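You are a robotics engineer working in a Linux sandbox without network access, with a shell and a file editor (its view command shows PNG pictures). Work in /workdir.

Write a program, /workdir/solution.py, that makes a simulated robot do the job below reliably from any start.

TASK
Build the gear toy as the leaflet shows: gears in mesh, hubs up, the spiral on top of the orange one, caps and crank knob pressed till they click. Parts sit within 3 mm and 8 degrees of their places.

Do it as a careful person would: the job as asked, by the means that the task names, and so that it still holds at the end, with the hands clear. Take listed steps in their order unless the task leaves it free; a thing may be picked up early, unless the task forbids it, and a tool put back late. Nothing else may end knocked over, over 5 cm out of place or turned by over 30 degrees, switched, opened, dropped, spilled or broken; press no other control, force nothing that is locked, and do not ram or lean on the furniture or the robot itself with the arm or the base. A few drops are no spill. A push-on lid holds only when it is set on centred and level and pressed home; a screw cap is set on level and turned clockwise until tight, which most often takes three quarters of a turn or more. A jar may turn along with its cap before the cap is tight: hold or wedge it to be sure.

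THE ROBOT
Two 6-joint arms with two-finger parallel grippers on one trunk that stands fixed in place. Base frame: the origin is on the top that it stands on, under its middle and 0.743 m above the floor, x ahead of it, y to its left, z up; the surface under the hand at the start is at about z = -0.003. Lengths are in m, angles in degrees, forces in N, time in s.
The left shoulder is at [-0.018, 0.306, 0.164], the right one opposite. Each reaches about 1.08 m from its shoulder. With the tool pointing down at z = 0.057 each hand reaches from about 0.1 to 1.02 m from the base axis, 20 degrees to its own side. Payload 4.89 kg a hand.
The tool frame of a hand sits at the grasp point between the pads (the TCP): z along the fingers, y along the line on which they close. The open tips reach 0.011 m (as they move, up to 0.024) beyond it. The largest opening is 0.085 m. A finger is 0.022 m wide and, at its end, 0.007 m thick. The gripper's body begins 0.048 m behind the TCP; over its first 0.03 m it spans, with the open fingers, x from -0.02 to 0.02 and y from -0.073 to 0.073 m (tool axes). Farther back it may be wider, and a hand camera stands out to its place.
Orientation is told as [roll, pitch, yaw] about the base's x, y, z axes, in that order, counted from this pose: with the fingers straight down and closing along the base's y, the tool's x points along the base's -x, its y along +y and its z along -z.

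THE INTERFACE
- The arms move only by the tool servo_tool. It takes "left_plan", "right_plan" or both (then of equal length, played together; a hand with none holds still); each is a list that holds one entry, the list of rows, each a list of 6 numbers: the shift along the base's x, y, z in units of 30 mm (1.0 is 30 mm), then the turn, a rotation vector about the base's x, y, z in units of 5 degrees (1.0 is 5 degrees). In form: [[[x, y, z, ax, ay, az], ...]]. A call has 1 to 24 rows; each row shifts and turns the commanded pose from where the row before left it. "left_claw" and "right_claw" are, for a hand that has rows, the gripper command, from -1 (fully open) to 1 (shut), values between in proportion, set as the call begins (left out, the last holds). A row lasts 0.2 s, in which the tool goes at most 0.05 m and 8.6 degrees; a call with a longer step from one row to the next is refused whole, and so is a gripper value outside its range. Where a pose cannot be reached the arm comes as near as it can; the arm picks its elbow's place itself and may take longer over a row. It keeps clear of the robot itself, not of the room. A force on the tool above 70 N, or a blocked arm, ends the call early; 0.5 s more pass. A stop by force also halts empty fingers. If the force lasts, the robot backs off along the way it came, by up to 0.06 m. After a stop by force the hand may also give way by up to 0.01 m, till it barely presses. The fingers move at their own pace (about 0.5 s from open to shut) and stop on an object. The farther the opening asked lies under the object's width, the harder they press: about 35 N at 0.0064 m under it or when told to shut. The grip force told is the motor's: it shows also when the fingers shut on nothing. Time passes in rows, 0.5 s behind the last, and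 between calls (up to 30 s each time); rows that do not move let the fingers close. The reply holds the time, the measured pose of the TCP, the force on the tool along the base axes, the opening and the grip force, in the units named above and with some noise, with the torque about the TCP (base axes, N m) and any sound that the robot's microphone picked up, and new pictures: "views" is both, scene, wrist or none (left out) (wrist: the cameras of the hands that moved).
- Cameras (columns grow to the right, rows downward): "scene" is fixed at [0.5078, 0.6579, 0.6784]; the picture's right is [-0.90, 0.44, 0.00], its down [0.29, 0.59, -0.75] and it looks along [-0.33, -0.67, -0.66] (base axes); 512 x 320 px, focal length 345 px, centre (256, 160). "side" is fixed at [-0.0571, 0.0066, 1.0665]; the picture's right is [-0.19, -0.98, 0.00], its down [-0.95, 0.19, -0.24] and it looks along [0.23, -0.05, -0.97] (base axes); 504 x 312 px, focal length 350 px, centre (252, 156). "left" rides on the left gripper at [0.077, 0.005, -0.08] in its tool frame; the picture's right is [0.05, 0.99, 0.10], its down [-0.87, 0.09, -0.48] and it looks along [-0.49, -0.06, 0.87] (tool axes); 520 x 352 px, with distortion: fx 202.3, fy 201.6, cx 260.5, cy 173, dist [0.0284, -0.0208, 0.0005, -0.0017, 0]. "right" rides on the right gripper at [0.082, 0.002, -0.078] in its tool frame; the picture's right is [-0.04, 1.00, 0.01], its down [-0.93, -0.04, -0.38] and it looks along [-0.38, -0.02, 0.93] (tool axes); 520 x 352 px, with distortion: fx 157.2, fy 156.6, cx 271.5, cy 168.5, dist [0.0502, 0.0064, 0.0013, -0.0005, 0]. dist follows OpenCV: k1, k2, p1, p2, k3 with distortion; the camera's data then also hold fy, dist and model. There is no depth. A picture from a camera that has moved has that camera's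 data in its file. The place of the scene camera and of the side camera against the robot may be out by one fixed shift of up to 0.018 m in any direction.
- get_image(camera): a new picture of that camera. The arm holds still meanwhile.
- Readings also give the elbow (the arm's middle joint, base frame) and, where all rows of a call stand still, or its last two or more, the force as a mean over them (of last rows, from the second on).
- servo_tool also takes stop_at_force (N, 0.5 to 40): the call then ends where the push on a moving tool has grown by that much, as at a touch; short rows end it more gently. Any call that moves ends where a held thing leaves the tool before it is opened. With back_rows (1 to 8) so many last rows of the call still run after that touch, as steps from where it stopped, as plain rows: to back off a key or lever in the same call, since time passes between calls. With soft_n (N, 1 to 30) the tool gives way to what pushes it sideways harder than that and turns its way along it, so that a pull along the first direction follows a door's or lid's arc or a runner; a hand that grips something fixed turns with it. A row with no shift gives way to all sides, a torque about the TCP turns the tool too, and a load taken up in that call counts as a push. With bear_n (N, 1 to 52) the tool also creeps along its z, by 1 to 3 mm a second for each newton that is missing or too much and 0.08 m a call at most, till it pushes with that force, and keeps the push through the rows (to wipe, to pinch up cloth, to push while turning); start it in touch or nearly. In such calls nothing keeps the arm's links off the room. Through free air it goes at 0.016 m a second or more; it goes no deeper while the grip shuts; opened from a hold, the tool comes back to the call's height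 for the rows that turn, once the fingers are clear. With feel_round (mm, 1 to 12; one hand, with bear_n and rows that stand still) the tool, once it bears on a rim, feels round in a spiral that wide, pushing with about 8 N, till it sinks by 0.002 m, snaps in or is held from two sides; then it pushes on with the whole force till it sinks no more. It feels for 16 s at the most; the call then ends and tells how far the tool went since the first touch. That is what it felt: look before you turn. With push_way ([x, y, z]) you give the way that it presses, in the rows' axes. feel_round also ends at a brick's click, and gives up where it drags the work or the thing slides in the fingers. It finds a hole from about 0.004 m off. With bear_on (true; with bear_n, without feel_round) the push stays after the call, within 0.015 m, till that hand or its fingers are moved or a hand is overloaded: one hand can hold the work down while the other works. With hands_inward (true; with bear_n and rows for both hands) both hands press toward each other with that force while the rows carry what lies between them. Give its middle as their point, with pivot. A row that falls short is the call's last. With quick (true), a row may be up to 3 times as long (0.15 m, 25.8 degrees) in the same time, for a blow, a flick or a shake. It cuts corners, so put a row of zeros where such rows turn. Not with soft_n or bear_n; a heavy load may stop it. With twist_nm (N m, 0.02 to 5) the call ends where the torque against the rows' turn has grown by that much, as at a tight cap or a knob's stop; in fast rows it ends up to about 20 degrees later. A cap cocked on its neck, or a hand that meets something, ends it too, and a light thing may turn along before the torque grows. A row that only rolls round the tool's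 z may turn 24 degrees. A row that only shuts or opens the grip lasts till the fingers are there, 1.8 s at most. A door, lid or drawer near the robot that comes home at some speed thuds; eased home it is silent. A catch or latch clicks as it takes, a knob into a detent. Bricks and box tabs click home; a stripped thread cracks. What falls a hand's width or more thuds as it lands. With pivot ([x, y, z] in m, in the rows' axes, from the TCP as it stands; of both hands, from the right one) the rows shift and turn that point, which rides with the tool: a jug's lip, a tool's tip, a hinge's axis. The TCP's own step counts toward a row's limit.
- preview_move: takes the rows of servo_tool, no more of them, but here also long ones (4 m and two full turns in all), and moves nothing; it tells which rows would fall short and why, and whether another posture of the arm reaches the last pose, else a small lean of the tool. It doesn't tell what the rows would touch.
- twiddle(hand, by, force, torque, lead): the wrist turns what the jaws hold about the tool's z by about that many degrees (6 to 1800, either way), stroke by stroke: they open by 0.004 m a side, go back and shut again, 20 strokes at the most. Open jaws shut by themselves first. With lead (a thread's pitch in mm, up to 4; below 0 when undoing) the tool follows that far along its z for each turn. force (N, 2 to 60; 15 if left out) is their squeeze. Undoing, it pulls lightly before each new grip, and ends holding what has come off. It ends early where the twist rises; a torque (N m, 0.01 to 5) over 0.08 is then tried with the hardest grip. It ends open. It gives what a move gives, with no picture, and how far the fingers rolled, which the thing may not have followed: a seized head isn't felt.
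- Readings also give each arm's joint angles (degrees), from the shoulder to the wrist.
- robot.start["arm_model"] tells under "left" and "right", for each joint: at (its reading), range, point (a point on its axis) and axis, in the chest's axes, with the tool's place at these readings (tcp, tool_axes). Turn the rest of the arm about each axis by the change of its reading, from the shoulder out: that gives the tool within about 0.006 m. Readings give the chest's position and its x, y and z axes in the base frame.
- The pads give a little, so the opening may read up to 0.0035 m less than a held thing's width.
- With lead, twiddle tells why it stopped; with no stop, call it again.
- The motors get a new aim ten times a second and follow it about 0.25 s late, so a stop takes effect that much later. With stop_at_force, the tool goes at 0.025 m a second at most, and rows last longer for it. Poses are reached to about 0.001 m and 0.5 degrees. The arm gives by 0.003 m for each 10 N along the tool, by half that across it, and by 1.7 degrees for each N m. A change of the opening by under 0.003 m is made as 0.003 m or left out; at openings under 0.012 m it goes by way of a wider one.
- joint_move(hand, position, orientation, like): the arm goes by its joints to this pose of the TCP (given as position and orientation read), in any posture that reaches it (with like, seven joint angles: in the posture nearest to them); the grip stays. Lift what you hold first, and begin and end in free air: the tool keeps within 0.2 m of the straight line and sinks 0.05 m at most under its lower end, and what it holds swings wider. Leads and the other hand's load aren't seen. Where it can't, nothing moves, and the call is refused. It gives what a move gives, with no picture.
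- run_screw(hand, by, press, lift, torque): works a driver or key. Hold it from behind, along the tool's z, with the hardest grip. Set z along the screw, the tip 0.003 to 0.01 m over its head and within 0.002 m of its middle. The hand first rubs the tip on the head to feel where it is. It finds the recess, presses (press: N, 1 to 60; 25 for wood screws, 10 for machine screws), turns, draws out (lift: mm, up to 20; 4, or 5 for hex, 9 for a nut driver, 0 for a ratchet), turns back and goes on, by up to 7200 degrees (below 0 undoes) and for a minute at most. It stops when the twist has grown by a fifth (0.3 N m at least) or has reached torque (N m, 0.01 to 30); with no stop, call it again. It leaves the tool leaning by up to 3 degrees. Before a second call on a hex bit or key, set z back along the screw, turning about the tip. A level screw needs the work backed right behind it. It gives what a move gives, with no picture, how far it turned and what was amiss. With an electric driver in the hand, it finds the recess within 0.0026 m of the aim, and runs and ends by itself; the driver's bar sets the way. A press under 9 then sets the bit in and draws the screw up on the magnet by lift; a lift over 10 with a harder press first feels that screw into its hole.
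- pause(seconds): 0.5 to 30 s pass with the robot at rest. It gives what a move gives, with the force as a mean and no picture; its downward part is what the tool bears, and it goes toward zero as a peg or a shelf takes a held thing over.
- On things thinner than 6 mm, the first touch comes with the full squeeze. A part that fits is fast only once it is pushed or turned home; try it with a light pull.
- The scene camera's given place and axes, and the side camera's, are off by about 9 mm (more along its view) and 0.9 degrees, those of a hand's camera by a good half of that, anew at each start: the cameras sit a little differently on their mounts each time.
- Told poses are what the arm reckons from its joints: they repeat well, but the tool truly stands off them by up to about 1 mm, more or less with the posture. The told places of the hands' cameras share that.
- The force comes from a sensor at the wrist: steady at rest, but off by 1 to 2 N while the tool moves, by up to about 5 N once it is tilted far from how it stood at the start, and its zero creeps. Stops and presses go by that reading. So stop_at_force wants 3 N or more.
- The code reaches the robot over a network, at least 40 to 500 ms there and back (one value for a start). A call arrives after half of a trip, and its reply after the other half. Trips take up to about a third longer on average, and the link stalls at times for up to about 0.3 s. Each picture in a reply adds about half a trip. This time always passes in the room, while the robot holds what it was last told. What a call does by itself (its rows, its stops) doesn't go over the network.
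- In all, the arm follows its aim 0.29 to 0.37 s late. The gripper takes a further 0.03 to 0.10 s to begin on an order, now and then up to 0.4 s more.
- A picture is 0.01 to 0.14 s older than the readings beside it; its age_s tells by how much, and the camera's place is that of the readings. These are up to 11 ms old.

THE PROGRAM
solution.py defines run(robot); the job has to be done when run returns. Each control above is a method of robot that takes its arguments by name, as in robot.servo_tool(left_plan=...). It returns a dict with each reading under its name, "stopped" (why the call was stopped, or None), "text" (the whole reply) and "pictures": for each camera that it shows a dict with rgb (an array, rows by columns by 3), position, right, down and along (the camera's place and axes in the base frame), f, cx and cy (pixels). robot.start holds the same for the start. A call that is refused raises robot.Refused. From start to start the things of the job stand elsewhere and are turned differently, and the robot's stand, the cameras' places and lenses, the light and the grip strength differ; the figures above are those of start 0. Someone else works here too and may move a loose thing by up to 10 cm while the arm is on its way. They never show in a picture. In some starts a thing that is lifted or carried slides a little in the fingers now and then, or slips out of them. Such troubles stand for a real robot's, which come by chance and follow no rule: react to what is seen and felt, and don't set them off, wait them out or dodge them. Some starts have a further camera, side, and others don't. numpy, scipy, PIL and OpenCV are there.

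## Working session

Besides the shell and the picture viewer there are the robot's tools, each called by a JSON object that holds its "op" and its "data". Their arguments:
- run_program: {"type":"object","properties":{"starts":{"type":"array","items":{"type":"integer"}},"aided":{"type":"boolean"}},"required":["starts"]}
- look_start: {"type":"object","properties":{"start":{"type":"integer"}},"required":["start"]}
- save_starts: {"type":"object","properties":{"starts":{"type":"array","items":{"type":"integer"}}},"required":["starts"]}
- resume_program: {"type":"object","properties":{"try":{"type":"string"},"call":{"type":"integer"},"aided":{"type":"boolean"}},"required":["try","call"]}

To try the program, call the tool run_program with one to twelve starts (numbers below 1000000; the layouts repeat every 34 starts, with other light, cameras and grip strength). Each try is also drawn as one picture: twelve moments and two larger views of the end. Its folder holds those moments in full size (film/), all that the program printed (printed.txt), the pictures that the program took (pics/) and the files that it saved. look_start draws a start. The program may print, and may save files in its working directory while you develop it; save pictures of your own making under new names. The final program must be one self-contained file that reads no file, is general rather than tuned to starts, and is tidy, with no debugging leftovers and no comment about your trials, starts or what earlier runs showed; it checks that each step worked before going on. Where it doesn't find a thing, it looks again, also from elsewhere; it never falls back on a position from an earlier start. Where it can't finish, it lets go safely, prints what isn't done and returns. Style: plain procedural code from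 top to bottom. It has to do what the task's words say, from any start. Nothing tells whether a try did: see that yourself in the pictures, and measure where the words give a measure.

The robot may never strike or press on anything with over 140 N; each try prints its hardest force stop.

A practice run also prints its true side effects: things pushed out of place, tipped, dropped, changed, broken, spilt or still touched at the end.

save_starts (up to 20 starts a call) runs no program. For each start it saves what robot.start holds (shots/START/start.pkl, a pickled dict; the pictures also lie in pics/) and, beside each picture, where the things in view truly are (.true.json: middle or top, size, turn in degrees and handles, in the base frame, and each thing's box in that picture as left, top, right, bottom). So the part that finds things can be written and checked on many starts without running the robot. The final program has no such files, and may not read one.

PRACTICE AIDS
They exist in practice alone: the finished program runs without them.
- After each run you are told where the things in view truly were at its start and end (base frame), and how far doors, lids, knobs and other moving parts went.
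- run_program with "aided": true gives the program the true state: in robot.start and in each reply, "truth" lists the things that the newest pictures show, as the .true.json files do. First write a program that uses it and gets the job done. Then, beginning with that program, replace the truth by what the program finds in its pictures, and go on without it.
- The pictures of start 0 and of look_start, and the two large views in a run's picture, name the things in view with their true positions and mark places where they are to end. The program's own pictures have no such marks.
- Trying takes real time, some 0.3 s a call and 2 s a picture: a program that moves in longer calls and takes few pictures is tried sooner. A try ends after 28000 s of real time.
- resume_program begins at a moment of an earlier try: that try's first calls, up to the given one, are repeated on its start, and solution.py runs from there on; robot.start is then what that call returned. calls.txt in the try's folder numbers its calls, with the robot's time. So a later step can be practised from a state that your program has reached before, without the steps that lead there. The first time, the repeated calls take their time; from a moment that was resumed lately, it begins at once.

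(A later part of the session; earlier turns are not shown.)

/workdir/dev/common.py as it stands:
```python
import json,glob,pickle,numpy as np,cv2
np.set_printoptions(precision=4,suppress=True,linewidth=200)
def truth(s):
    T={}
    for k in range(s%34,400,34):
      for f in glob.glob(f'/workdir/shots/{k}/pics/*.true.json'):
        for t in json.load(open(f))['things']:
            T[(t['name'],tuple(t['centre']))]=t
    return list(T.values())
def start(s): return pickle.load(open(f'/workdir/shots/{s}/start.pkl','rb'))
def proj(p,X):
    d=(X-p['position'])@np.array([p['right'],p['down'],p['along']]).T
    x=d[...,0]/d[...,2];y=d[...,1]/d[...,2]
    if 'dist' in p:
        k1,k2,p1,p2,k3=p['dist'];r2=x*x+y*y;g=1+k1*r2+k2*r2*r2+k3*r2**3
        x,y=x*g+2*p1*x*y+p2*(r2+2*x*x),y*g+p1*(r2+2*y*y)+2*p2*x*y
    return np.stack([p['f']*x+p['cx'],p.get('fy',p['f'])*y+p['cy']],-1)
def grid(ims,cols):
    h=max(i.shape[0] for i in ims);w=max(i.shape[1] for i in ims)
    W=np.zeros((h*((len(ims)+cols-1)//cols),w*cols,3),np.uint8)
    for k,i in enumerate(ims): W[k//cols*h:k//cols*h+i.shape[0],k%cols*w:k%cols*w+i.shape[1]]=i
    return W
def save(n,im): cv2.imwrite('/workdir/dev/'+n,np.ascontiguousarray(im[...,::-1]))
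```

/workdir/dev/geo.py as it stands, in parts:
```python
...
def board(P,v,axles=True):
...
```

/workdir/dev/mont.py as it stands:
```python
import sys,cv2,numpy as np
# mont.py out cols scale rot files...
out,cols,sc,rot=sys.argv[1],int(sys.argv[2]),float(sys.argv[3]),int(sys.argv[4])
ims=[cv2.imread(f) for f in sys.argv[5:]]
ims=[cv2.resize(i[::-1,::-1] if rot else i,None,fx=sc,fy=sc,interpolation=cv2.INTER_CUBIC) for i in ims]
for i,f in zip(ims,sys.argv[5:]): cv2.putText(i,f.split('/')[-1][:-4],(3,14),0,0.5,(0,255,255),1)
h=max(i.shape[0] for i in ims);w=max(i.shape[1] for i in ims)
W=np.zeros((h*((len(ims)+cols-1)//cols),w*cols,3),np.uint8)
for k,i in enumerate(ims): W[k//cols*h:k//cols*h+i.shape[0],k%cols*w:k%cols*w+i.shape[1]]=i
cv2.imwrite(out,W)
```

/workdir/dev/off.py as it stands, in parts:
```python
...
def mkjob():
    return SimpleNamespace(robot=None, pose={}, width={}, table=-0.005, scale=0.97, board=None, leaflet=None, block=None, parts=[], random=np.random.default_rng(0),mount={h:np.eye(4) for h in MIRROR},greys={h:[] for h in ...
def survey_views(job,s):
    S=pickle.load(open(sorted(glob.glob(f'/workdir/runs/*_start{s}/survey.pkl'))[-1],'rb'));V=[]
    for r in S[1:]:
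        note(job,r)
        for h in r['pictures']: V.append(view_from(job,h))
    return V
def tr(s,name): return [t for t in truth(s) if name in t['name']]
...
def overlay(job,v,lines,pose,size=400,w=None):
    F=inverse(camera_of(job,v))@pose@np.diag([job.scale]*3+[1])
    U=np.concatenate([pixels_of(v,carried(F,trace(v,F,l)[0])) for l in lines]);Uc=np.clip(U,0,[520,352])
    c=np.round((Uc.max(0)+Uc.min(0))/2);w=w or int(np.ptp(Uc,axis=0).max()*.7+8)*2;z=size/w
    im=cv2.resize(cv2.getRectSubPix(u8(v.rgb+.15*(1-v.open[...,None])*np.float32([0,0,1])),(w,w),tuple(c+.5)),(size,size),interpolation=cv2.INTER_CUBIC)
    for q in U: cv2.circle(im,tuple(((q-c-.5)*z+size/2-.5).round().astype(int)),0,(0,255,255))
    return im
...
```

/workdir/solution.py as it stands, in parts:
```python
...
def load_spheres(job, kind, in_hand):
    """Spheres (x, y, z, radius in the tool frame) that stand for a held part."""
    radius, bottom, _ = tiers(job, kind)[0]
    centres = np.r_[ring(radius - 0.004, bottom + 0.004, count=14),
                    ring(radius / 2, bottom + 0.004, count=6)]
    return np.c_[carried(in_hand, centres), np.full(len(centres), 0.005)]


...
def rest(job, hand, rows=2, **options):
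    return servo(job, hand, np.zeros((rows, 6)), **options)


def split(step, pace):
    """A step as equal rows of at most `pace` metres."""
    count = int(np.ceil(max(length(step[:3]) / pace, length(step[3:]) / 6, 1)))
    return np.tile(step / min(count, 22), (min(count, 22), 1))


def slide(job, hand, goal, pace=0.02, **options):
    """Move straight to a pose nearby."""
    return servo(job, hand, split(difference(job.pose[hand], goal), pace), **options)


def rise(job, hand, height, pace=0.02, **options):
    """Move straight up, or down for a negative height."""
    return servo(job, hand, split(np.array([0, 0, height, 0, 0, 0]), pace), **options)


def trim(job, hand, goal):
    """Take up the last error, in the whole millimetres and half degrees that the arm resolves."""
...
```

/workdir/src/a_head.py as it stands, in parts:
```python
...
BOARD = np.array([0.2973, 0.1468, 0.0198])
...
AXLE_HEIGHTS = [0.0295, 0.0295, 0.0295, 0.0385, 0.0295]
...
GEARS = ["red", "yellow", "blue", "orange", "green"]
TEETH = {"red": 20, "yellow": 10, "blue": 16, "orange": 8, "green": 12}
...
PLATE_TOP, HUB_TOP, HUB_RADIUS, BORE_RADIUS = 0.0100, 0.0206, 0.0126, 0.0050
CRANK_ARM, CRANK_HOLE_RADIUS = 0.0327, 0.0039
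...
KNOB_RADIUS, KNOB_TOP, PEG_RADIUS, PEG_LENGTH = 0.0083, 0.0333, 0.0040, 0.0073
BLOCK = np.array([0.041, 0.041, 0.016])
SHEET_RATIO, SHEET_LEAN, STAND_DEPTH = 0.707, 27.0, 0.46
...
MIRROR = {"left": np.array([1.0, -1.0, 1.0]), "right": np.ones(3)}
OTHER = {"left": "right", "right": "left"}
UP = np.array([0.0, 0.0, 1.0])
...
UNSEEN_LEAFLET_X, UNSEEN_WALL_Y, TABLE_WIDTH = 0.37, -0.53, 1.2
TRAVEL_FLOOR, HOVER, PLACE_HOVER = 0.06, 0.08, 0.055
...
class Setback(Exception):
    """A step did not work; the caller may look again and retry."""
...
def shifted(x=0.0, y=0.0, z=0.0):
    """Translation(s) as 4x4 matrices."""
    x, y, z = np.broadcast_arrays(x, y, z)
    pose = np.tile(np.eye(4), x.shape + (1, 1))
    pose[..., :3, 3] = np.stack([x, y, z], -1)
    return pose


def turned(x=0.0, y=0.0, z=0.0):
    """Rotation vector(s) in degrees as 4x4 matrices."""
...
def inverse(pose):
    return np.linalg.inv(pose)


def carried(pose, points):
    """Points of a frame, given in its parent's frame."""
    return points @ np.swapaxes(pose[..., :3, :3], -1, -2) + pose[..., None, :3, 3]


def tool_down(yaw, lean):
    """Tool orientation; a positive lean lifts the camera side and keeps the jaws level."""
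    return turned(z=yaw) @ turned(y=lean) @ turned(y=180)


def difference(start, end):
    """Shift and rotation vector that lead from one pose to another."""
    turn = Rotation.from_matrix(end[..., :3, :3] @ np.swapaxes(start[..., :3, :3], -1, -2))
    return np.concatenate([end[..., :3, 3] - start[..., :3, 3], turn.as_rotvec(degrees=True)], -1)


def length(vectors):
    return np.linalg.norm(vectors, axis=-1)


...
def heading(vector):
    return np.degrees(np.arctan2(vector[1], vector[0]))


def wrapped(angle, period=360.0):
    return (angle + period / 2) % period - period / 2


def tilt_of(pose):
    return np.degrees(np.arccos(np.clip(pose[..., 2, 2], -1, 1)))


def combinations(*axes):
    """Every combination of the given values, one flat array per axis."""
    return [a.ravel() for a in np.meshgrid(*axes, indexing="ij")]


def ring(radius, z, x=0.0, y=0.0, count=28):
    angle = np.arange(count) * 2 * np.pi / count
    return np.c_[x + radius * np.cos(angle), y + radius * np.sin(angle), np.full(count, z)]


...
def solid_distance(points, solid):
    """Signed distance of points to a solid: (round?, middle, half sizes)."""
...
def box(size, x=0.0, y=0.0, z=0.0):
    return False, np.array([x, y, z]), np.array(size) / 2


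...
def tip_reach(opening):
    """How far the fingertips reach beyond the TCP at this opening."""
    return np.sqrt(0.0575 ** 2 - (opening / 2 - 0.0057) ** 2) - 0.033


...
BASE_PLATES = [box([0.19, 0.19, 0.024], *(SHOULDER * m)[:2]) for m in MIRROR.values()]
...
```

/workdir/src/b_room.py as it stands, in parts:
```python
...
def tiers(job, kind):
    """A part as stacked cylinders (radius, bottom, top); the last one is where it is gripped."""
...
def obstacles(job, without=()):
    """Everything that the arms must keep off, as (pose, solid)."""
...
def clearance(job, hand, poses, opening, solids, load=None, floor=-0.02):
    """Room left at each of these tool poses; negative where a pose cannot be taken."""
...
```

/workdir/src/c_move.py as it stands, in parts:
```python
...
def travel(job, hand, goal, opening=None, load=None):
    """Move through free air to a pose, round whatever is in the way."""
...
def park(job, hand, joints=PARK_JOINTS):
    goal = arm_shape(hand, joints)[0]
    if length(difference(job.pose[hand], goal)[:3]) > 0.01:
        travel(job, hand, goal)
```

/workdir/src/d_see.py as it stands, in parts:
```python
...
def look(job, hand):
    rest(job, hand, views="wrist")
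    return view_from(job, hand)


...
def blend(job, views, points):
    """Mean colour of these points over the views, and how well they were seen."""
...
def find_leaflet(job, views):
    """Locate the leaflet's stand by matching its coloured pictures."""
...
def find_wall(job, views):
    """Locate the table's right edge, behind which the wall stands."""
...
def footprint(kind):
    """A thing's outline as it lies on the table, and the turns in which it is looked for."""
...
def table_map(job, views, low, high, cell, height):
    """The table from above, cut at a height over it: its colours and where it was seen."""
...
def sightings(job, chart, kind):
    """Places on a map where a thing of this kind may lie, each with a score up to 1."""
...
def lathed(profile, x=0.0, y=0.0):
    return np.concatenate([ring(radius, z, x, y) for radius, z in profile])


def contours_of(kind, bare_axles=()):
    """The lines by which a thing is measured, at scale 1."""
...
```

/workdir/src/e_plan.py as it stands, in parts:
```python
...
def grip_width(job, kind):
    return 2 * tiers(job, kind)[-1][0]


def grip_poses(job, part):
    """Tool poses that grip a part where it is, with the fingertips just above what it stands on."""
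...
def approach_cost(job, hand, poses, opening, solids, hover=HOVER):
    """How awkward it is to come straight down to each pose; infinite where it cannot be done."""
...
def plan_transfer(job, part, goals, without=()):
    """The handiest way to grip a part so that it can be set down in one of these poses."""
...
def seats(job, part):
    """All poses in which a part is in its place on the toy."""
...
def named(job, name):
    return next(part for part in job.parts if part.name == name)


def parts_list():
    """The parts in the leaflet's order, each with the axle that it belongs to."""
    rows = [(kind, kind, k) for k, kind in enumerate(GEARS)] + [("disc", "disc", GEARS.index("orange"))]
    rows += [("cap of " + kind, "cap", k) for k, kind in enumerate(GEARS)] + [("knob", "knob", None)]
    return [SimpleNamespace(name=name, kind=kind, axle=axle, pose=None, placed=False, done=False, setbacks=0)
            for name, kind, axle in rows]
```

```bash
cd /workdir && kill -- -$(cat /tmp/bash_jobs.1000/d6b58056987a/pid) 2>/dev/null; cat > src/f_survey.py <<'EOF'


# ---------------------------------------------------------------- looking round

# Right-hand poses (x, y, z, yaw, lean) that see the table together with their mirror images.
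LOOKOUTS = np.array([[0.4, -0.36, 0.3, 90, 15], [0.35, -0.35, 0.22, 90, 30], [0.3, -0.1, 0.3, 90, 15],
                     [0.35, -0.05, 0.3, 90, 30], [0.33, -0.12, 0.28, 0, 0]])
MOUNT_SPREADS = [0.004, 0.004, 0.004, 0.5, 0.5, 0.5]


def look_round(job, hands, scatter=0.0):
    """Pictures of the table from high up; with scatter, from somewhat other places."""
    views = []
    for hand in hands:
        park(job, OTHER[hand])
        side = MIRROR[hand][1]
        for x, y, z, yaw, lean in LOOKOUTS + job.random.normal(0, scatter, LOOKOUTS.shape) * [1, 1, 0, 600, 0]:
            pose = shifted(x, y * side, z) @ tool_down(yaw * side, lean)
            if clearance(job, hand, pose[None], 0.02, obstacles(job))[0] > 0:
                travel(job, hand, pose, 0.02)
                views.append(look(job, hand))
    return views


def look_at(job, hand, target, yaw, lean, distance=0.21):
    """Picture of a point, taken as nearly from this direction as there is room for."""
    yaws, leans, extra = combinations(np.arange(-180, 180, 10), np.arange(-30, 41, 10), [0, 0.04, 0.08])
    poses = (shifted(*target) @ tool_down(yaws, leans) @ turned(y=-10) @ shifted(z=-distance - extra)
             @ turned(y=10) @ shifted(-0.08, 0, 0.078))
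    misfit = np.abs(wrapped(yaws - yaw)) + 2 * np.abs(leans - lean) + 600 * extra
    misfit[clearance(job, hand, poses, 0.03, obstacles(job), floor=TRAVEL_FLOOR) < 0.008] = np.inf
    if not np.isfinite(misfit.min()):
        raise Setback("there is no room to look from")
    travel(job, hand, poses[misfit.argmin()], 0.02)
    return look(job, hand)


def hulls_of(job, parts):
    return [carried(part.pose, lathed([(radius + 0.001, bottom), (radius + 0.001, top + 0.001)]))
            for part in parts for radius, bottom, top in tiers(job, part.kind)]


def board_contours(job):
    return contours_of("board", [k for k, kind in enumerate(GEARS) if not named(job, kind).placed])


def find_board(job, views):
    """Locate the board; the pattern of its axles, or where it was before, tells its two ends apart."""
    thickness = BOARD[2] * job.scale
    found = sightings(job, table_map(job, views, (-0.05, -0.5), (0.65, 0.5), 0.003, thickness), "board")
    if not found:
        raise Setback("the board was not found")
    covers = hulls_of(job, [part for part in job.parts if part.placed])
    spreads = [0.01, 0.01, 0.01, 0, 0, 3, 0.03] + 2 * MOUNT_SPREADS
    rough = fit(job, views, contours_of("board"), shifted(z=thickness) @ found[0].pose, spreads, (10, 6, 3))
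    job.mount, job.scale = rough.mounts, rough.scale
    ways = [fit(job, views, board_contours(job), rough.pose @ turned(z=turn), spreads, (3, 2, 1.5), covers)
            for turn in (0, 180)]
    accept_calibration(job, max(ways, key=lambda way: way.quality))


def accept_calibration(job, result):
    if result.quality < 0.7:
        raise Setback("the board could not be measured")
    job.mount, job.scale, job.board = result.mounts, result.scale, result.pose
    job.table = job.board[2, 3] - BOARD[2] * job.scale


def calibrate(job):
    """Measure the board from all round with both hands, and with it how their cameras sit."""
    views = []
    for hand in ("right", "left"):
        park(job, OTHER[hand])
        for yaw, lean, along in ((-60, 0, 0.04), (-10, 30, -0.04), (30, -20, 0.04), (80, 30, 0.0),
                                 (125, -10, -0.04), (170, 10, 0.04)):
            target = carried(job.board, np.array([[along, 0, 0]]))[0]
            views.append(look_at(job, hand, target, yaw * MIRROR[hand][1], lean))
    spreads = [0.005, 0.005, 0.005, 0, 0, 1, 0.02] + 2 * MOUNT_SPREADS
    accept_calibration(job, fit(job, views, board_contours(job), job.board, spreads))
    return views


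def settle(job, views, sighting):
    """Measure a thing that was sighted on the table, trying each way round that it may lie."""
    kind, pose, spreads = sighting.kind, sighting.pose, [0.004, 0.004, 0.0003, 0, 0, 0]
    if kind in TEETH:
        starts, spreads[5] = pose @ turned(z=np.arange(3) * 120 / TEETH[kind]), 5
    elif kind == "knob":
        lying = shifted(-0.45 * KNOB_TOP * job.scale, 0, KNOB_RADIUS * job.scale) @ turned(y=90)
        starts, spreads = pose @ turned(z=[0, 180]) @ lying, [0.0003, 0.004, 0.004, 10, 0, 0]
    else:
        starts, spreads[5] = [pose], 10 * (kind == "block")
    lines = contours_of(kind)
    plates = [lathed([(0.134, 0), (0.134, 0.012)], *plate[1][:2]) for plate in BASE_PLATES][:0]
    best = max((fit(job, views, lines[:3], start, spreads, covers=plates) for start in starts),
               key=lambda result: result.quality)
    if kind == "red":
        turns = best.pose @ turned(z=np.arange(20) * 18)
        spots = np.array([ring(r, PLATE_TOP, CRANK_ARM, count=12) for r in (0.002, 0.006)]) * job.scale
        light, weight = blend(job, views, carried(turns[:, None], spots))
        inner, outer = np.log(np.median(light.sum(-1), -1) + 0.01).T
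        hole = np.argmax((outer - inner) * (weight.min((1, 2)) > 0.3))
        best = fit(job, views, lines, turns[hole], spreads, (2, 1.5), plates)
    return best


def find_parts(job, views):
    """Locate all parts that are not yet on the toy, and the block that stands among them."""
    chart = table_map(job, views, (-0.08, -0.74), (0.74, 0.74), 0.002, 0.01)
    on_board = solid_distance(carried(inverse(job.board), chart.points), box([*BOARD[:2] * job.scale, 1]))
    chart.seen &= on_board > 0.003
    wanted = [part for part in job.parts if not part.placed]
    block = SimpleNamespace(kind="block")
    found = []
    for kind in {part.kind for part in wanted + [block]}:
        for sighting in sightings(job, chart, kind)[:8 if kind == "cap" else 3]:
            if sighting.score > 0.2:
                nearest = sorted(views, key=lambda view: -blend(job, [view], sighting.pose[:3, 3])[1])
                result = settle(job, nearest[:5], sighting)
                found.append((sighting.score * result.quality, kind, result.pose))
    taken = []
    for part in wanted + [block]:
        part.pose = None
    for score, kind, pose in sorted(found, key=lambda entry: -entry[0]):
        middle = carried(pose, UP[None] * 0.013)[0, :2]
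        radius = length(footprint(kind)[0][:, :2]).min() * job.scale * (0.7 if kind in ("block", "knob") else 1)
        open_parts = [part for part in wanted + [block] if part.kind == kind and part.pose is None]
        if score > 0.15 and open_parts and all(length(middle - m) > 0.8 * (radius + r) for m, r in taken):
            open_parts[0].pose, open_parts[0].score = pose, score
            taken.append((middle, radius))
    job.block = block.pose
    return found
EOF
cd dev && cat > t9.py <<'EOF'
from off import *
ims=[]
for s in map(int,sys.argv[1:]):
    job=mkjob();job.parts=parts_list();t0=time.time();V=survey_views(job,s);L=tr(s,'leaflet')[0];z=L['foot_top_z'][0];t1=time.time()
    m=find_leaflet(job,V);t2=time.time();F=shifted(*L['centre'][:2],z)@turned(z=L['yaw'])@shifted(y=-L['size'][1]/2)
    st=find_wall(job,[v for v in V if v.hand=='right']);t3=time.time()
    print(s,'leaf',round(m,2),difference(F,job.leaflet.pose)[[0,1,5]],round(job.leaflet.width-L['size'][0],3),'wall',round(st,2),job.wall[1,3].round(3),heading(job.wall[:2,0]).round(1))
    find_board(job,V);t4=time.time();found=find_parts(job,V);o=[]
    for p in job.parts:
        T=tr(s,p.kind)
        if p.pose is None: o.append(p.kind+' MISSING');continue
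        c=carried(p.pose,UP[None]*.013*job.scale)[0];t=min(T,key=lambda t:length(c[:2]-t['centre'][:2]))
        dy=wrapped(heading(p.pose[:,2 if p.kind=='knob' else 0])-t['yaw'],360 if p.kind in('red','knob') else 360/TEETH.get(p.kind,3600))
        o.append(f"{p.kind} {p.score:.2f} {1000*length(c[:2]-t['centre'][:2]):.0f}mm"+(f" {dy:.0f}d" if abs(dy)>1.5 else ''))
    print('  ',' | '.join(o));used=[p.pose for p in job.parts]
    print('   block',None if job.block is None else job.block[:2,3],'others',[(k,round(float(sc),2))+(('B',) if P is job.block else ()) for sc,k,P in sorted(found,key=lambda e:-e[0]) if not any(P is u for u in used)][:6],np.diff([t0,t1,t2,t3,t4,time.time()]).round(1),flush=True)
    if job.block is not None:
      for v in sorted(V, key=lambda view: -blend(job, [view], job.block[:3, 3])[1])[:2]: ims.append(overlay(job,v,contours_of('block'),job.block,260))
    d=named(job,'disc').pose
    for v in sorted(V, key=lambda view: -blend(job, [view], d[:3, 3])[1])[:1]: ims.append(overlay(job,v,contours_of('disc'),d,260))
save(f'a{sys.argv[1]}.png',grid(ims,6))
EOF
export OMP_NUM_THREADS=1 OPENBLAS_NUM_THREADS=1; (python t9.py 0 3 5 8 10 > o1.txt 2>&1 & python t9.py 13 16 17 27 31 > o2.txt 2>&1; wait; cat o1.txt o2.txt); python mont.py a.png 1 1 0 a0.png a13.png
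```

```text
0 leaf 0.84 [ 0.0031  0.0021 -1.1946] 0.003 wall 0.96 -0.602 -5.6
   red 0.61 1mm | yellow 0.56 2mm | blue 0.60 1mm | orange 0.50 2mm | green 0.58 2mm | disc 0.52 1mm | cap 0.73 1mm | cap 0.72 0mm | cap 0.71 1mm | cap 0.69 1mm | cap 0.66 1mm | knob 0.69 1mm
   block [ 0.319  -0.1296] others [('block', 0.45, 'B'), ('knob', 0.37), ('knob', 0.36), ('block', 0.23), ('disc', 0.22), ('orange', 0.2)] [0.2 1.2 0.2 2.6 6.8]
3 leaf 0.85 [-0.0011  0.0084 -0.1722] 0.001 wall 0.97 -0.547 -0.6
   red 0.65 0mm | yellow 0.62 1mm | blue 0.67 0mm | orange 0.51 1mm | green 0.54 1mm | disc 0.48 1mm | cap 0.81 0mm | cap 0.77 1mm | cap 0.75 1mm | cap 0.75 0mm | cap 0.74 0mm | knob 0.68 1mm
   block [ 0.4067 -0.0854] others [('knob', 0.38), ('block', 0.36, 'B'), ('knob', 0.34), ('block', 0.26), ('disc', 0.23), ('cap', 0.19)] [0.2 1.3 0.2 2.6 6.2]
5 leaf 0.86 [ 0.0026 -0.0025  0.9085] 0.006 wall 0.76 -0.606 5.0
   red 0.62 0mm | yellow 0.75 2mm | blue 0.60 2mm | orange 0.51 0mm | green 0.58 1mm | disc 0.71 2mm | cap 0.80 2mm | cap 0.79 1mm | cap 0.78 1mm | cap 0.78 2mm | cap 0.59 2mm | knob 0.70 2mm
   block [ 0.4463 -0.1143] others [('block', 0.41, 'B'), ('knob', 0.38), ('knob', 0.34), ('block', 0.33), ('disc', 0.23), ('cap', 0.21)] [0.2 1.3 0.2 2.4 6.1]
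8 leaf 0.84 [ 0.0017 -0.0046 -0.453 ] 0.001 wall 0.7 -0.59 0.2
   red 0.69 2mm | yellow 0.58 2mm | blue 0.58 2mm | orange 0.47 1mm | green 0.65 0mm | disc 0.54 2mm | cap 0.77 0mm | cap 0.76 1mm | cap 0.74 1mm | cap 0.68 1mm | cap 0.63 2mm | knob 0.63 2mm
   block [ 0.3583 -0.1216] others [('block', 0.53, 'B'), ('knob', 0.36), ('knob', 0.32), ('disc', 0.24), ('block', 0.21), ('yellow', 0.16)] [0.2 1.2 0.2 2.5 6.9]
10 leaf 0.86 [-0.0008 -0.003   0.1769] 0.005 wall 0.68 -0.574 6.0
   red 0.68 0mm | yellow 0.69 0mm | blue 0.64 1mm | orange 0.53 1mm | green 0.46 1mm -2d | disc 0.54 1mm | cap 0.74 1mm | cap 0.73 1mm | cap 0.70 1mm | cap 0.65 1mm | cap 0.56 1mm | knob 0.73 1mm
   block [ 0.4289 -0.0902] others [('knob', 0.37), ('knob', 0.34), ('block', 0.32, 'B'), ('block', 0.27), ('disc', 0.22), ('yellow', 0.18)] [0.2 1.3 0.2 2.6 5.9]
13 leaf 0.77 [ 0.     -0.0029 -1.308 ] 0.001 wall 0.78 -0.538 1.9
   red 0.52 2mm | yellow 0.67 1mm | blue 0.61 0mm | orange 0.23 2mm | green 0.53 2mm | disc 0.49 1mm | cap 0.66 2mm | cap 0.61 1mm | cap 0.56 1mm | cap 0.53 2mm | cap 0.51 0mm | knob 0.68 1mm
   block [ 0.3896 -0.0766] others [('block', 0.31, 'B'), ('knob', 0.29), ('block', 0.29), ('knob', 0.27), ('disc', 0.21), ('block', 0.19)] [0.2 1.3 0.2 3.  6.7]
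16 leaf 0.85 [-0.0092 -0.0014  0.2169] -0.002 wall 0.96 -0.523 2.4
   red 0.51 4mm | yellow 0.56 3mm | blue 0.47 2mm | orange 0.38 1mm -2d | green 0.57 2mm | disc 0.51 2mm | cap 0.73 1mm | cap 0.72 1mm | cap 0.69 2mm | cap 0.66 2mm | cap 0.61 3mm | knob 0.52 3mm
   block [ 0.4376 -0.0586] others [('block', 0.36, 'B'), ('block', 0.29), ('yellow', 0.28), ('knob', 0.24), ('knob', 0.22), ('disc', 0.22)] [0.1 1.4 0.2 2.5 6. ]
17 leaf 0.81 [ 0.0052 -0.0017  1.1602] 0.003 wall 0.62 -0.648 2.3
   red 0.60 2mm | yellow 0.69 2mm | blue 0.62 1mm | orange 0.51 1mm | green 0.67 0mm | disc 0.53 1mm | cap 0.83 1mm | cap 0.82 1mm | cap 0.80 1mm | cap 0.76 1mm | cap 0.70 1mm | knob 0.69 1mm
   block [ 0.3988 -0.1667] others [('block', 0.45, 'B'), ('knob', 0.39), ('knob', 0.36), ('block', 0.23), ('disc', 0.23), ('yellow', 0.23)] [0.2 1.2 0.2 2.4 5.8]
27 leaf 0.86 [-0.0016 -0.0014 -0.197 ] -0.0 wall 0.58 -0.689 4.0
   red 0.58 1mm | yellow 0.55 1mm | blue 0.61 1mm | orange 0.43 2mm | green 0.54 1mm | disc 0.55 2mm | cap 0.71 2mm | cap 0.70 2mm | cap 0.70 2mm | cap 0.69 1mm | cap 0.47 1mm | knob 0.74 1mm
   block [ 0.4532 -0.2146] others [('knob', 0.36), ('block', 0.35, 'B'), ('knob', 0.34), ('disc', 0.24), ('yellow', 0.22), ('block', 0.21)] [0.2 1.2 0.2 2.4 6.2]
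31 leaf 0.87 [-0.0044  0.0028 -1.5477] -0.005 wall 0.97 -0.56 2.5
   red 0.61 1mm | yellow 0.70 1mm | blue 0.60 1mm | orange 0.49 1mm | green 0.60 1mm | disc 0.67 1mm | cap 0.75 0mm | cap 0.74 1mm | cap 0.65 1mm | cap 0.56 0mm | cap 0.52 1mm | knob 0.68 1mm
   block [ 0.4122 -0.0967] others [('block', 0.37, 'B'), ('knob', 0.36), ('knob', 0.35), ('block', 0.29), ('disc', 0.23), ('yellow', 0.23)] [0.2 1.5 0.3 2.6 6.1]
```

View /workdir/dev/a.png

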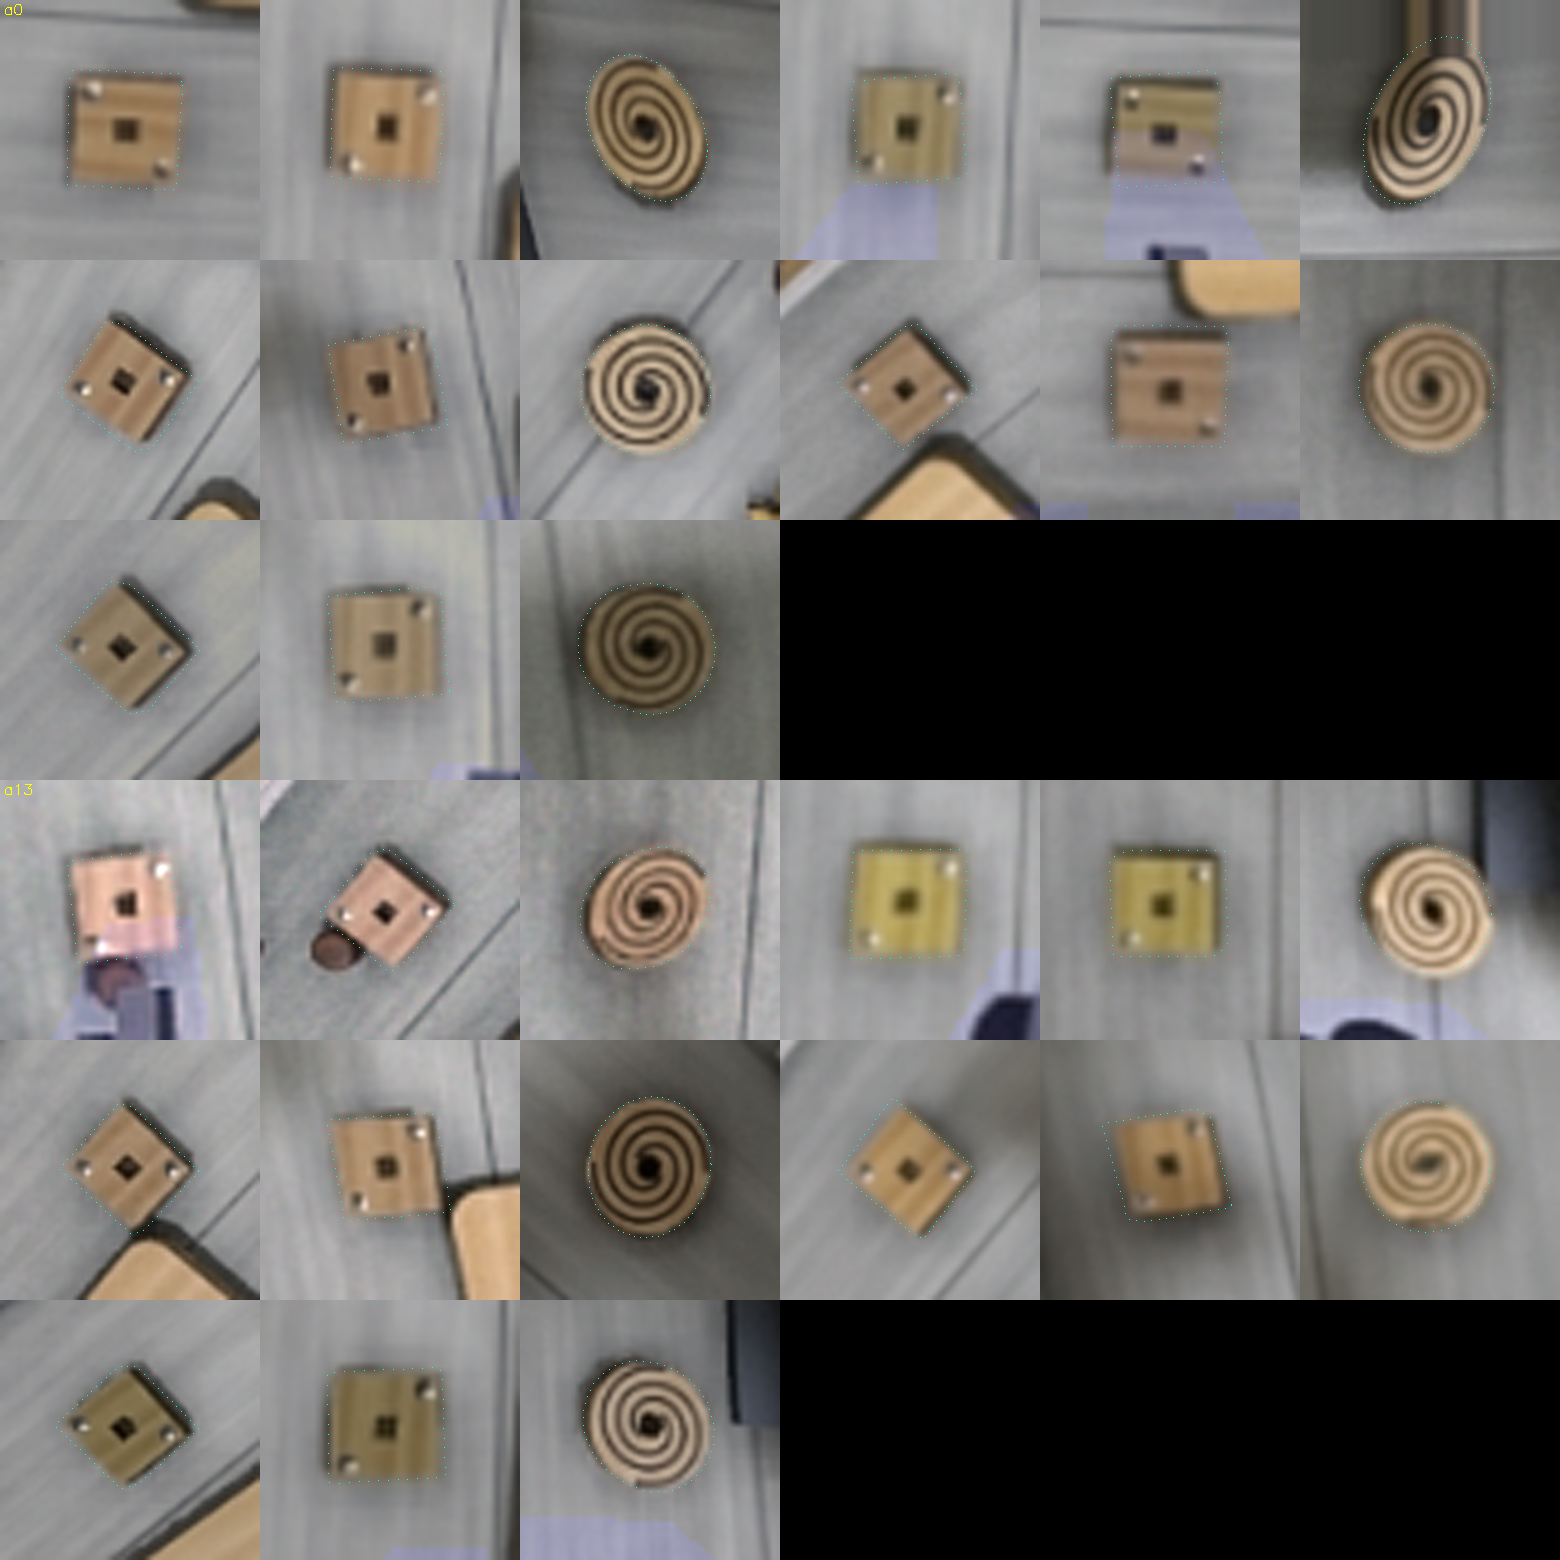

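```bash
cd /workdir && cat > src/g_work.py <<'EOF'


# ---------------------------------------------------------------- picking and placing

def lower(job, hand, depth, force=5.0, pace=0.002):
    """Go straight down till something is touched; tell whether that happened."""
    return rise(job, hand, -depth, pace, stop_at_force=force) is not None


def find_near(job, views, part, reach):
    """Measure a loose part again, round where it was last seen."""
    middle = carried(part.pose, UP[None] * 0.013)[0, :2]
    margin = reach + length(footprint(part.kind)[0]).max() + 0.01
    chart = table_map(job, views, middle - margin, middle + margin, 0.001, 0.009)
    found = [s for s in sightings(job, chart, part.kind)
             if s.score > 0.15 and length(s.pose[:2, 3] - middle) < reach]
    results = [settle(job, views, sighting) for sighting in found[:2]]
    if not results or max(result.quality for result in results) < 0.4:
        raise Setback("the %s is not where it was" % part.name)
    part.pose = max(results, key=lambda result: result.quality).pose


def regrip_pose(job, part, pick):
    """The grip on a freshly measured part that is most like a planned one."""
    poses = grip_poses(job, part)
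    return poses[length(difference(poses, pick)[:, 3:]).argmin()]


def measure_in_hand(job, hand, part, view):
    """Measure how a part sits in the fingers."""
    upright = job.in_hand[:3, :3].T @ np.diag([1.0, 1.0, 1.0])
    frame = view.tool @ shifted(*job.in_hand[:3, 3])
    to_frame = inverse(frame) @ view.tool @ job.in_hand
    lines = [SimpleNamespace(points=carried(to_frame, line.points), tint=line.tint, solid=line.solid,
                             behind=[carried(to_frame, b) for b in line.behind]) for line in contours_of(part.kind)]
    result = fit(job, [view], lines, frame, [0.001, 0.0005, 0.0005, 0.5, 2, 2], (4, 2, 1.5))
    job.in_hand = inverse(view.tool) @ result.pose @ to_frame
    return result


def pick(job, part, plan):
    hand = plan.hand
    park(job, OTHER[hand], plan.parking)
    travel(job, hand, shifted(z=HOVER) @ plan.pick, plan.opening)
    views = [look(job, hand)]
    find_near(job, views, part, 0.008)
    slide(job, hand, shifted(z=0.025) @ regrip_pose(job, part, plan.pick))
    views.append(look(job, hand))
    find_near(job, views, part, 0.005)
    grip = regrip_pose(job, part, plan.pick)
    trim(job, hand, shifted(z=0.025) @ grip)
    if lower(job, hand, 0.025, pace=0.004):
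        raise Setback("the fingers met something on the way to the " + part.name)
    rest(job, hand, 3, opening=0)
    if abs(job.width[hand] + 0.001 - grip_width(job, part.kind)) > 0.004:
        raise Setback("the fingers missed the " + part.name)
    job.in_hand = inverse(job.pose[hand]) @ part.pose
    job.in_hand[1, 3] = 0
    rise(job, hand, HOVER, 0.015)
    part.pose = None
    measure_in_hand(job, hand, part, look(job, hand))


def tool_for(job, part, place):
    """The tool pose that seats the held part, as near a planned one as can be."""
    goals = seats(job, part)
    tools = goals @ inverse(job.in_hand)
    k = length(difference(tools, place)[:, 3:]).argmin()
    return tools[k], goals[k]


def check_board(job, views, part=None):
    covers = hulls_of(job, [p for p in job.parts if p.placed])
    if part is not None:
        covers += hulls_of(job, [SimpleNamespace(kind=part.kind, pose=views[0].tool @ job.in_hand)])
    result = fit(job, views, board_contours(job), job.board, [0.001, 0.001, 0, 0, 0, 0.3], (4, 2, 1.5), covers)
    job.board = result.pose
    return result


def place(job, part, plan):
    hand = plan.hand
    tool, seat = tool_for(job, part, plan.place)
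    travel(job, hand, shifted(z=PLACE_HOVER) @ tool, load=load_spheres(job, part.kind, job.in_hand))
    view = look(job, hand)
    check_board(job, [view], part)
    tool, seat = tool_for(job, part, plan.place)
    if part.kind == "knob":
        entry = PEG_LENGTH * job.scale
    else:
        entry = job.board[2, 3] + AXLE_HEIGHTS[part.axle] * job.scale - seat[2, 3]
    slide(job, hand, shifted(z=entry + 0.005) @ tool, 0.01)
    view = look(job, hand)
    keep = job.in_hand
    measure_in_hand(job, hand, part, view)
    if part.kind not in TEETH:
        job.in_hand = keep
    tool, seat = tool_for(job, part, plan.place)
    trim(job, hand, shifted(z=entry + 0.005) @ tool)
    lower(job, hand, entry + 0.008)
    rest(job, hand)
    print("   SEAT", part.name, (difference(tool, job.pose[hand]) * [1e3, 1e3, 1e3, 1, 1, 1]).round(2), job.reply[hand + "_ft_force"])
    if job.pose[hand][2, 3] - tool[2, 3] > entry - 0.002:
        rest(job, hand, 4, bear_n=10, feel_round=4, push_way=[0, 0, -1])
        print("   FELT", part.name, (difference(tool, job.pose[hand]) * [1e3, 1e3, 1e3, 1, 1, 1]).round(2), job.reply[hand + "_ft_force"])
    rest(job, hand, opening=grip_width(job, part.kind) + 0.006)
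    rise(job, hand, PLACE_HOVER)
    part.pose, part.placed = seat, True
    view = look(job, hand)
    result = fit(job, [view], contours_of(part.kind), seat, [0.0005, 0.0005, 0.003, 0, 0, 4])
    if part.kind in TEETH:
        part.pose = seat @ turned(z=heading((inverse(seat) @ result.pose)[:, 0]))
    if part.kind in ("cap", "knob"):
        press(job, part, hand)


def press(job, part, hand):
    top = carried(part.pose, tiers(job, part.kind)[-1][2] * UP[None])[0]
    poses = shifted(*top) @ tool_down(np.arange(0, 360, 10), 0) @ shifted(z=-tip_reach(0))
    costs = approach_cost(job, hand, poses, 0, obstacles(job, [part.name]), PLACE_HOVER)
    costs += length(difference(poses, job.pose[hand])[:, 3:]) / 200
    tool = poses[costs.argmin()]
    travel(job, hand, shifted(z=0.035) @ tool, 0)
    slide(job, hand, shifted(z=0.012) @ tool, 0.01)
    trim(job, hand, shifted(z=0.012) @ tool)
    lower(job, hand, 0.016, 4, 0.001)
    for k in range(8):
        print("   PRESS", part.name, (difference(tool, job.pose[hand]) * [1e3, 1e3, 1e3, 1, 1, 1]).round(2), job.reply[hand + "_ft_force"])
        if job.reply[hand + "_ft_force"][2] > 48:
            break
        rise(job, hand, -0.002, 0.001)
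    rise(job, hand, 0.055)
    look(job, hand)


def run(robot):
    job = SimpleNamespace(
        robot=robot, random=np.random.default_rng(0), pose={}, width={}, parts=parts_list(),
        mount={hand: np.eye(4) for hand in MIRROR}, greys={hand: [] for hand in MIRROR},
        table=-0.003, scale=0.97, wall=shifted(y=UNSEEN_WALL_Y), leaflet=None, board=None, block=None)
    note(job, robot.start)
    for hand in MIRROR:
        slide(job, hand, shifted(-0.03, 0, max(0.03, 0.37 - job.pose[hand][2, 3])) @ job.pose[hand], 0.04)
    views = look_round(job, MIRROR)
    find_leaflet(job, views)
    find_wall(job, [view for view in views if view.hand == "right"])
    find_board(job, views)
    views += calibrate(job)
    find_parts(job, views)
    for part in job.parts:
        plan = plan_transfer(job, part, seats(job, part), [part.axle])
        pick(job, part, plan)
        place(job, part, plan)
    for hand in MIRROR:
        park(job, hand)
EOF
cat > dev/logtail.py <<'EOF'


# ======== development logging (not part of the final program)
import pickle as _pk, time as _tm, traceback as _tb
_L = SimpleNamespace(views=[], fits=[], calls=0, job=None, truth={}, seen=set(), ev=[])
np.set_printoptions(precision=2, suppress=True, linewidth=220)
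_MM = np.array([1e3, 1e3, 1e3, 1, 1, 1])
def _state(job):
    return _pk.dumps({k: v for k, v in vars(job).items() if k not in ("robot", "reply", "views")})
_note = note
def note(job, reply):
    _L.job = job
    for t in reply.get("truth") or []:
        _L.truth.setdefault(t["name"], [])
    if reply.get("truth"): _L.last_truth = reply["truth"]
    return _note(job, reply)
_servo = servo
def servo(job, hand, steps, opening=None, **options):
    r = _servo(job, hand, steps, opening, **options)
    known = ("time_s", "left_", "right_", "chest", "left j", "right j")
    extra = [l for l in job.reply["text"].split("\n") if l and not l.startswith(known)]
    if extra or (set(options) - {"views"}) or opening == 0:
        print("    . %.0fs" % job.reply["time_s"], hand[0], options or "", job.pose[hand][:3, 3] * 1e3, "F", job.reply[hand + "_ft_force"], "w", job.width[hand], " / ".join(extra).replace("the force on the tool changed by as much as was asked; the commanded pose now lies on the row's line, as far along as the tool got", "touch")[:330])
    return r
_view_from = view_from
def view_from(job, hand):
    v = _view_from(job, hand)
    v.id = len(_L.views)
    raw = job.reply["pictures"][hand]["rgb"]
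    d = dict(vars(v)); d["rgb"] = raw; d["open"] = np.packbits(v.open > 0.5); d["gain"] = v.rgb.mean((0, 1)) / raw.mean((0, 1)); d["truth"] = job.reply.get("truth"); d["state"] = _state(job); d["t"] = job.reply["time_s"]
    d["who"] = [f.name for f in _tb.extract_stack()[-5:-1]]
    _L.views.append(d)
    return v
_fit = fit
def fit(job, views, lines, pose, spreads, *a, **k):
    r = _fit(job, views, lines, pose, spreads, *a, **k)
    who = [f.name for f in _tb.extract_stack()]
    if "find_parts" not in who:
        name = [w for w in who if not w.startswith("<")][-2]
        _L.fits.append(dict(who=name, views=[v.id for v in views], lines=lines, pose=pose, spreads=spreads, a=a, k=k, result=r, state=_state(job)))
        if name not in ("settle",):
            print("    fit#%d" % (len(_L.fits) - 1), name, "v%d" % views[-1].id, difference(pose, r.pose) * _MM, "q%.2f" % r.quality, np.array(r.by_line))
    return r
def _wrap(name, after=None):
    f = globals()[name]
    def g(job, *a, **k):
        t = _tm.process_time()
        r = f(job, *a, **k)
        if after: print("  %s %.0fs (cpu %.1f)" % (name, job.reply["time_s"], _tm.process_time() - t), after(job, r, *a))
        return r
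    globals()[name] = g
_yl = lambda T: (int(round(heading(T[:, 1]) - 90)), int(round(np.degrees(np.arcsin(T[2, 0])))))
_pp = lambda P: None if P is None else np.r_[P[:3, 3] * 1e3, heading(P[:, 0] if tilt_of(P) < 45 else P[:, 2])].round(1).tolist()
_wrap("plan_transfer", lambda job, r, part, *a: (part.name, r and (r.hand, _yl(r.pick), _yl(r.place), round(float(r.cost), 1), r.parking[0].item())))
_wrap("find_near", lambda job, r, views, part, *a: (part.name, _pp(part.pose)))
_wrap("find_parts", lambda job, r, *a: [(p.name, p.pose is not None and (round(float(p.score), 2), _pp(p.pose)[:2])) for p in job.parts if not p.placed] + [_pp(job.block)])
_wrap("calibrate", lambda job, r: (_pp(job.board), round(job.scale, 4), [difference(np.eye(4), m) * _MM for m in job.mount.values()], _pp(job.wall), _pp(job.leaflet.pose)))
_run = run
def run(robot):
    try:
        _run(robot)
    except Exception:
        print(_tb.format_exc()[-900:])
    _pk.dump((_L.views, _L.fits), open("log.pkl", "wb"))
    print("\n" * 3 + "END %.0fs cpu %.0f views %d" % (_L.job.reply["time_s"], _tm.process_time(), len(_L.views)))
EOF
cat > build.sh <<'EOF'
#!/bin/bash
cd /workdir
if [ "$1" = final ]; then cat src/*.py > solution.py; else cat src/*.py dev/logtail.py $2 > solution.py; fi
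python -c "import solution" && wc -l solution.py
EOF
chmod +x build.sh; sed -i 's/BLOCK = np.array(\[0.041, 0.041, 0.016\])/BLOCK = np.array([0.040, 0.040, 0.013])/' src/a_head.py; ./build.sh dev
```

```text
1364 solution.py
```

{"op": "run_program", "data": {"starts": [19], "aided": true}}

```text
start 19: the program ran to its end; ended at 216 s after 145 calls; force stops 0; side effects: gear orange is still touched; picture: runs/010_start19/film.png
truly, at the start (base frame, m): gear board middle [0.282, 0.084, 0.023], turned -88.0 degrees; red gear middle [0.189, 0.297, 0.004], turned -15.0 degrees; yellow gear middle [0.219, -0.192, 0.004], turned -79.0 degrees; blue gear middle [0.326, -0.173, 0.004], turned -174.0 degrees; orange gear middle [0.426, -0.02, 0.004], turned -59.0 degrees; green gear middle [0.312, 0.311, 0.004], turned 60.0 degrees; spiral disc middle [0.271, -0.347, -0.002], turned 89.0 degrees; axle cap middle [0.106, 0.099, 0.001], turned 162.0 degrees; axle cap middle [0.156, 0.03, 0.001], turned -36.0 degrees; axle cap middle [0.429, 0.13, 0.001], turned 28.0 degrees; axle cap middle [0.455, -0.27, 0.001], turned 121.0 degrees; axle cap middle [0.355, 0.462, 0.001], turned -75.0 degrees; crank knob middle [0.388, 0.213, 0.002], turned 56.0 degrees; gear toy leaflet middle [0.574, 0.073, 0.133], turned -90.0 degrees
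truly, at the end (base frame, m): gear board middle [0.282, 0.084, 0.023], turned -88.0 degrees; red gear middle [0.273, 0.172, 0.024], turned -88.0 degrees; yellow gear middle [0.313, 0.107, 0.024], turned -12.0 degrees; blue gear middle [0.264, 0.063, 0.024], turned -161.0 degrees; orange gear middle [0.427, -0.02, 0.004], turned -59.0 degrees; green gear middle [0.312, 0.311, 0.004], turned 60.0 degrees; spiral disc middle [0.271, -0.347, -0.002], turned 89.0 degrees; axle cap middle [0.106, 0.099, 0.001], turned 162.0 degrees; axle cap middle [0.156, 0.03, 0.001], turned -36.0 degrees; axle cap middle [0.429, 0.13, 0.001], turned 28.0 degrees; axle cap middle [0.455, -0.27, 0.001], turned 121.0 degrees; axle cap middle [0.355, 0.462, 0.001], turned -75.0 degrees; crank knob middle [0.388, 0.213, 0.002], turned 56.0 degrees; gear toy leaflet middle [0.574, 0.073, 0.133], turned -90.0 degrees
 -5.0))
  find_near 148s (cpu 0.1) ('yellow', [219.3, -191.7, -5.3, 29.0])
  find_near 150s (cpu 0.1) ('yellow', [219.4, -191.5, -5.5, 29.0])
    . 154s l {'stop_at_force': 5.0} [ 220.2 -191.9   31. ] F [0.3, 0.0, 0.3] w 0.0363 
    . 155s l  [ 220.2 -191.9   31. ] F [0.1, 0.2, 0.7] w 0.0251 
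    fit#22 measure_in_hand v30 [-0.12 -0.03 -0.23 -0.46  0.21  0.45] q0.77 [0.78 0.78 0.72]
    fit#23 check_board v31 [ 0.76 -0.36  0.    0.    0.    0.01] q0.94 [0.95 0.   0.86 0.   0.97]
    fit#24 measure_in_hand v32 [-0.12  0.04 -0.12  1.12  0.67  0.03] q0.73 [0.74 0.54 0.95]
    . 169s l {'stop_at_force': 5.0} [312.5 107.3  78.2] F [-0.4, -0.1, -0.2] w 0.0251 stopped in row 5 (left hand): touch
   SEAT yellow [-0.35  0.15 26.92  0.07  0.07  0.21] [-0.3, 0.2, -0.3]
    fit#25 place v33 [-0.15  0.23 -0.92  0.    0.    4.3 ] q0.81 [0.89 0.62 0.65]
  plan_transfer 174s (cpu 0.8) ('blue', ('left', (-50, 0), (-37, 0), 1.8, -5.0))
  find_near 179s (cpu 0.1) ('blue', [326.0, -173.5, -5.5, 6.0])
  find_near 181s (cpu 0.2) ('blue', [326.0, -173.4, -5.7, 6.0])
    . 184s l {'stop_at_force': 5.0} [ 326.  -173.6   29.8] F [-0.1, -0.1, 0.6] w 0.036 
    . 185s l  [ 326.  -173.5   29.7] F [-0.1, 0.2, 0.6] w 0.0257 
    fit#32 measure_in_hand v36 [ 0.19 -0.37 -0.62  0.26  0.15 -0.08] q0.77 [0.81 0.49 0.85]
    fit#33 check_board v37 [-0.66 -0.57  0.    0.    0.   -0.09] q0.94 [0.95 0.   0.   0.73]
    fit#34 measure_in_hand v38 [-0.31  0.31 -0.21  0.06 -0.16  0.07] q0.77 [0.83 0.26 0.87]
    . 200s l {'stop_at_force': 5.0} [264.2  63.1  49.7] F [-0.1, 0.3, 1.4] w 0.0257 stopped in row 19 (left hand): touch
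   SEAT blue [ 0.52  0.37 -1.08 -0.05 -0.21  0.14] [0.1, 0.0, 1.0]
    fit#35 place v39 [ 0.42  0.35 -0.4   0.    0.   -0.11] q0.78 [0.85 0.56 0.53]
  plan_transfer 205s (cpu 0.9) ('orange', ('left', (-80, 0), (-47, 0), 2.2, -5.0))
  find_near 210s (cpu 0.1) ('orange', [426.7, -20.2, -5.3, 31.3])
  find_near 212s (cpu 0.2) ('orange', [426.4, -20.1, -5.3, 30.9])
    . 215s l {'stop_at_force': 5.0} [426.6 -20.3  30.4] F [-0.3, -0.3, 1.4] w 0.0363 
    . 216s l  [426.6 -20.3  30.5] F [0.0, 0.0, 0.8] w 0.0288 
Traceback (most recent call last):
  File "solution.py", line 1360, in run
    _run(robot)
    ~~~~^^^^^^^
  File "solution.py", line 1296, in run
    pick(job, part, plan)
    ~~~~^^^^^^^^^^^^^^^^^
  File "solution.py", line 1200, in pick
    raise Setback("the fingers missed the " + part.name)
<run_path>.Setback: the fingers missed the orange




END 216s cpu 19 views 42
```

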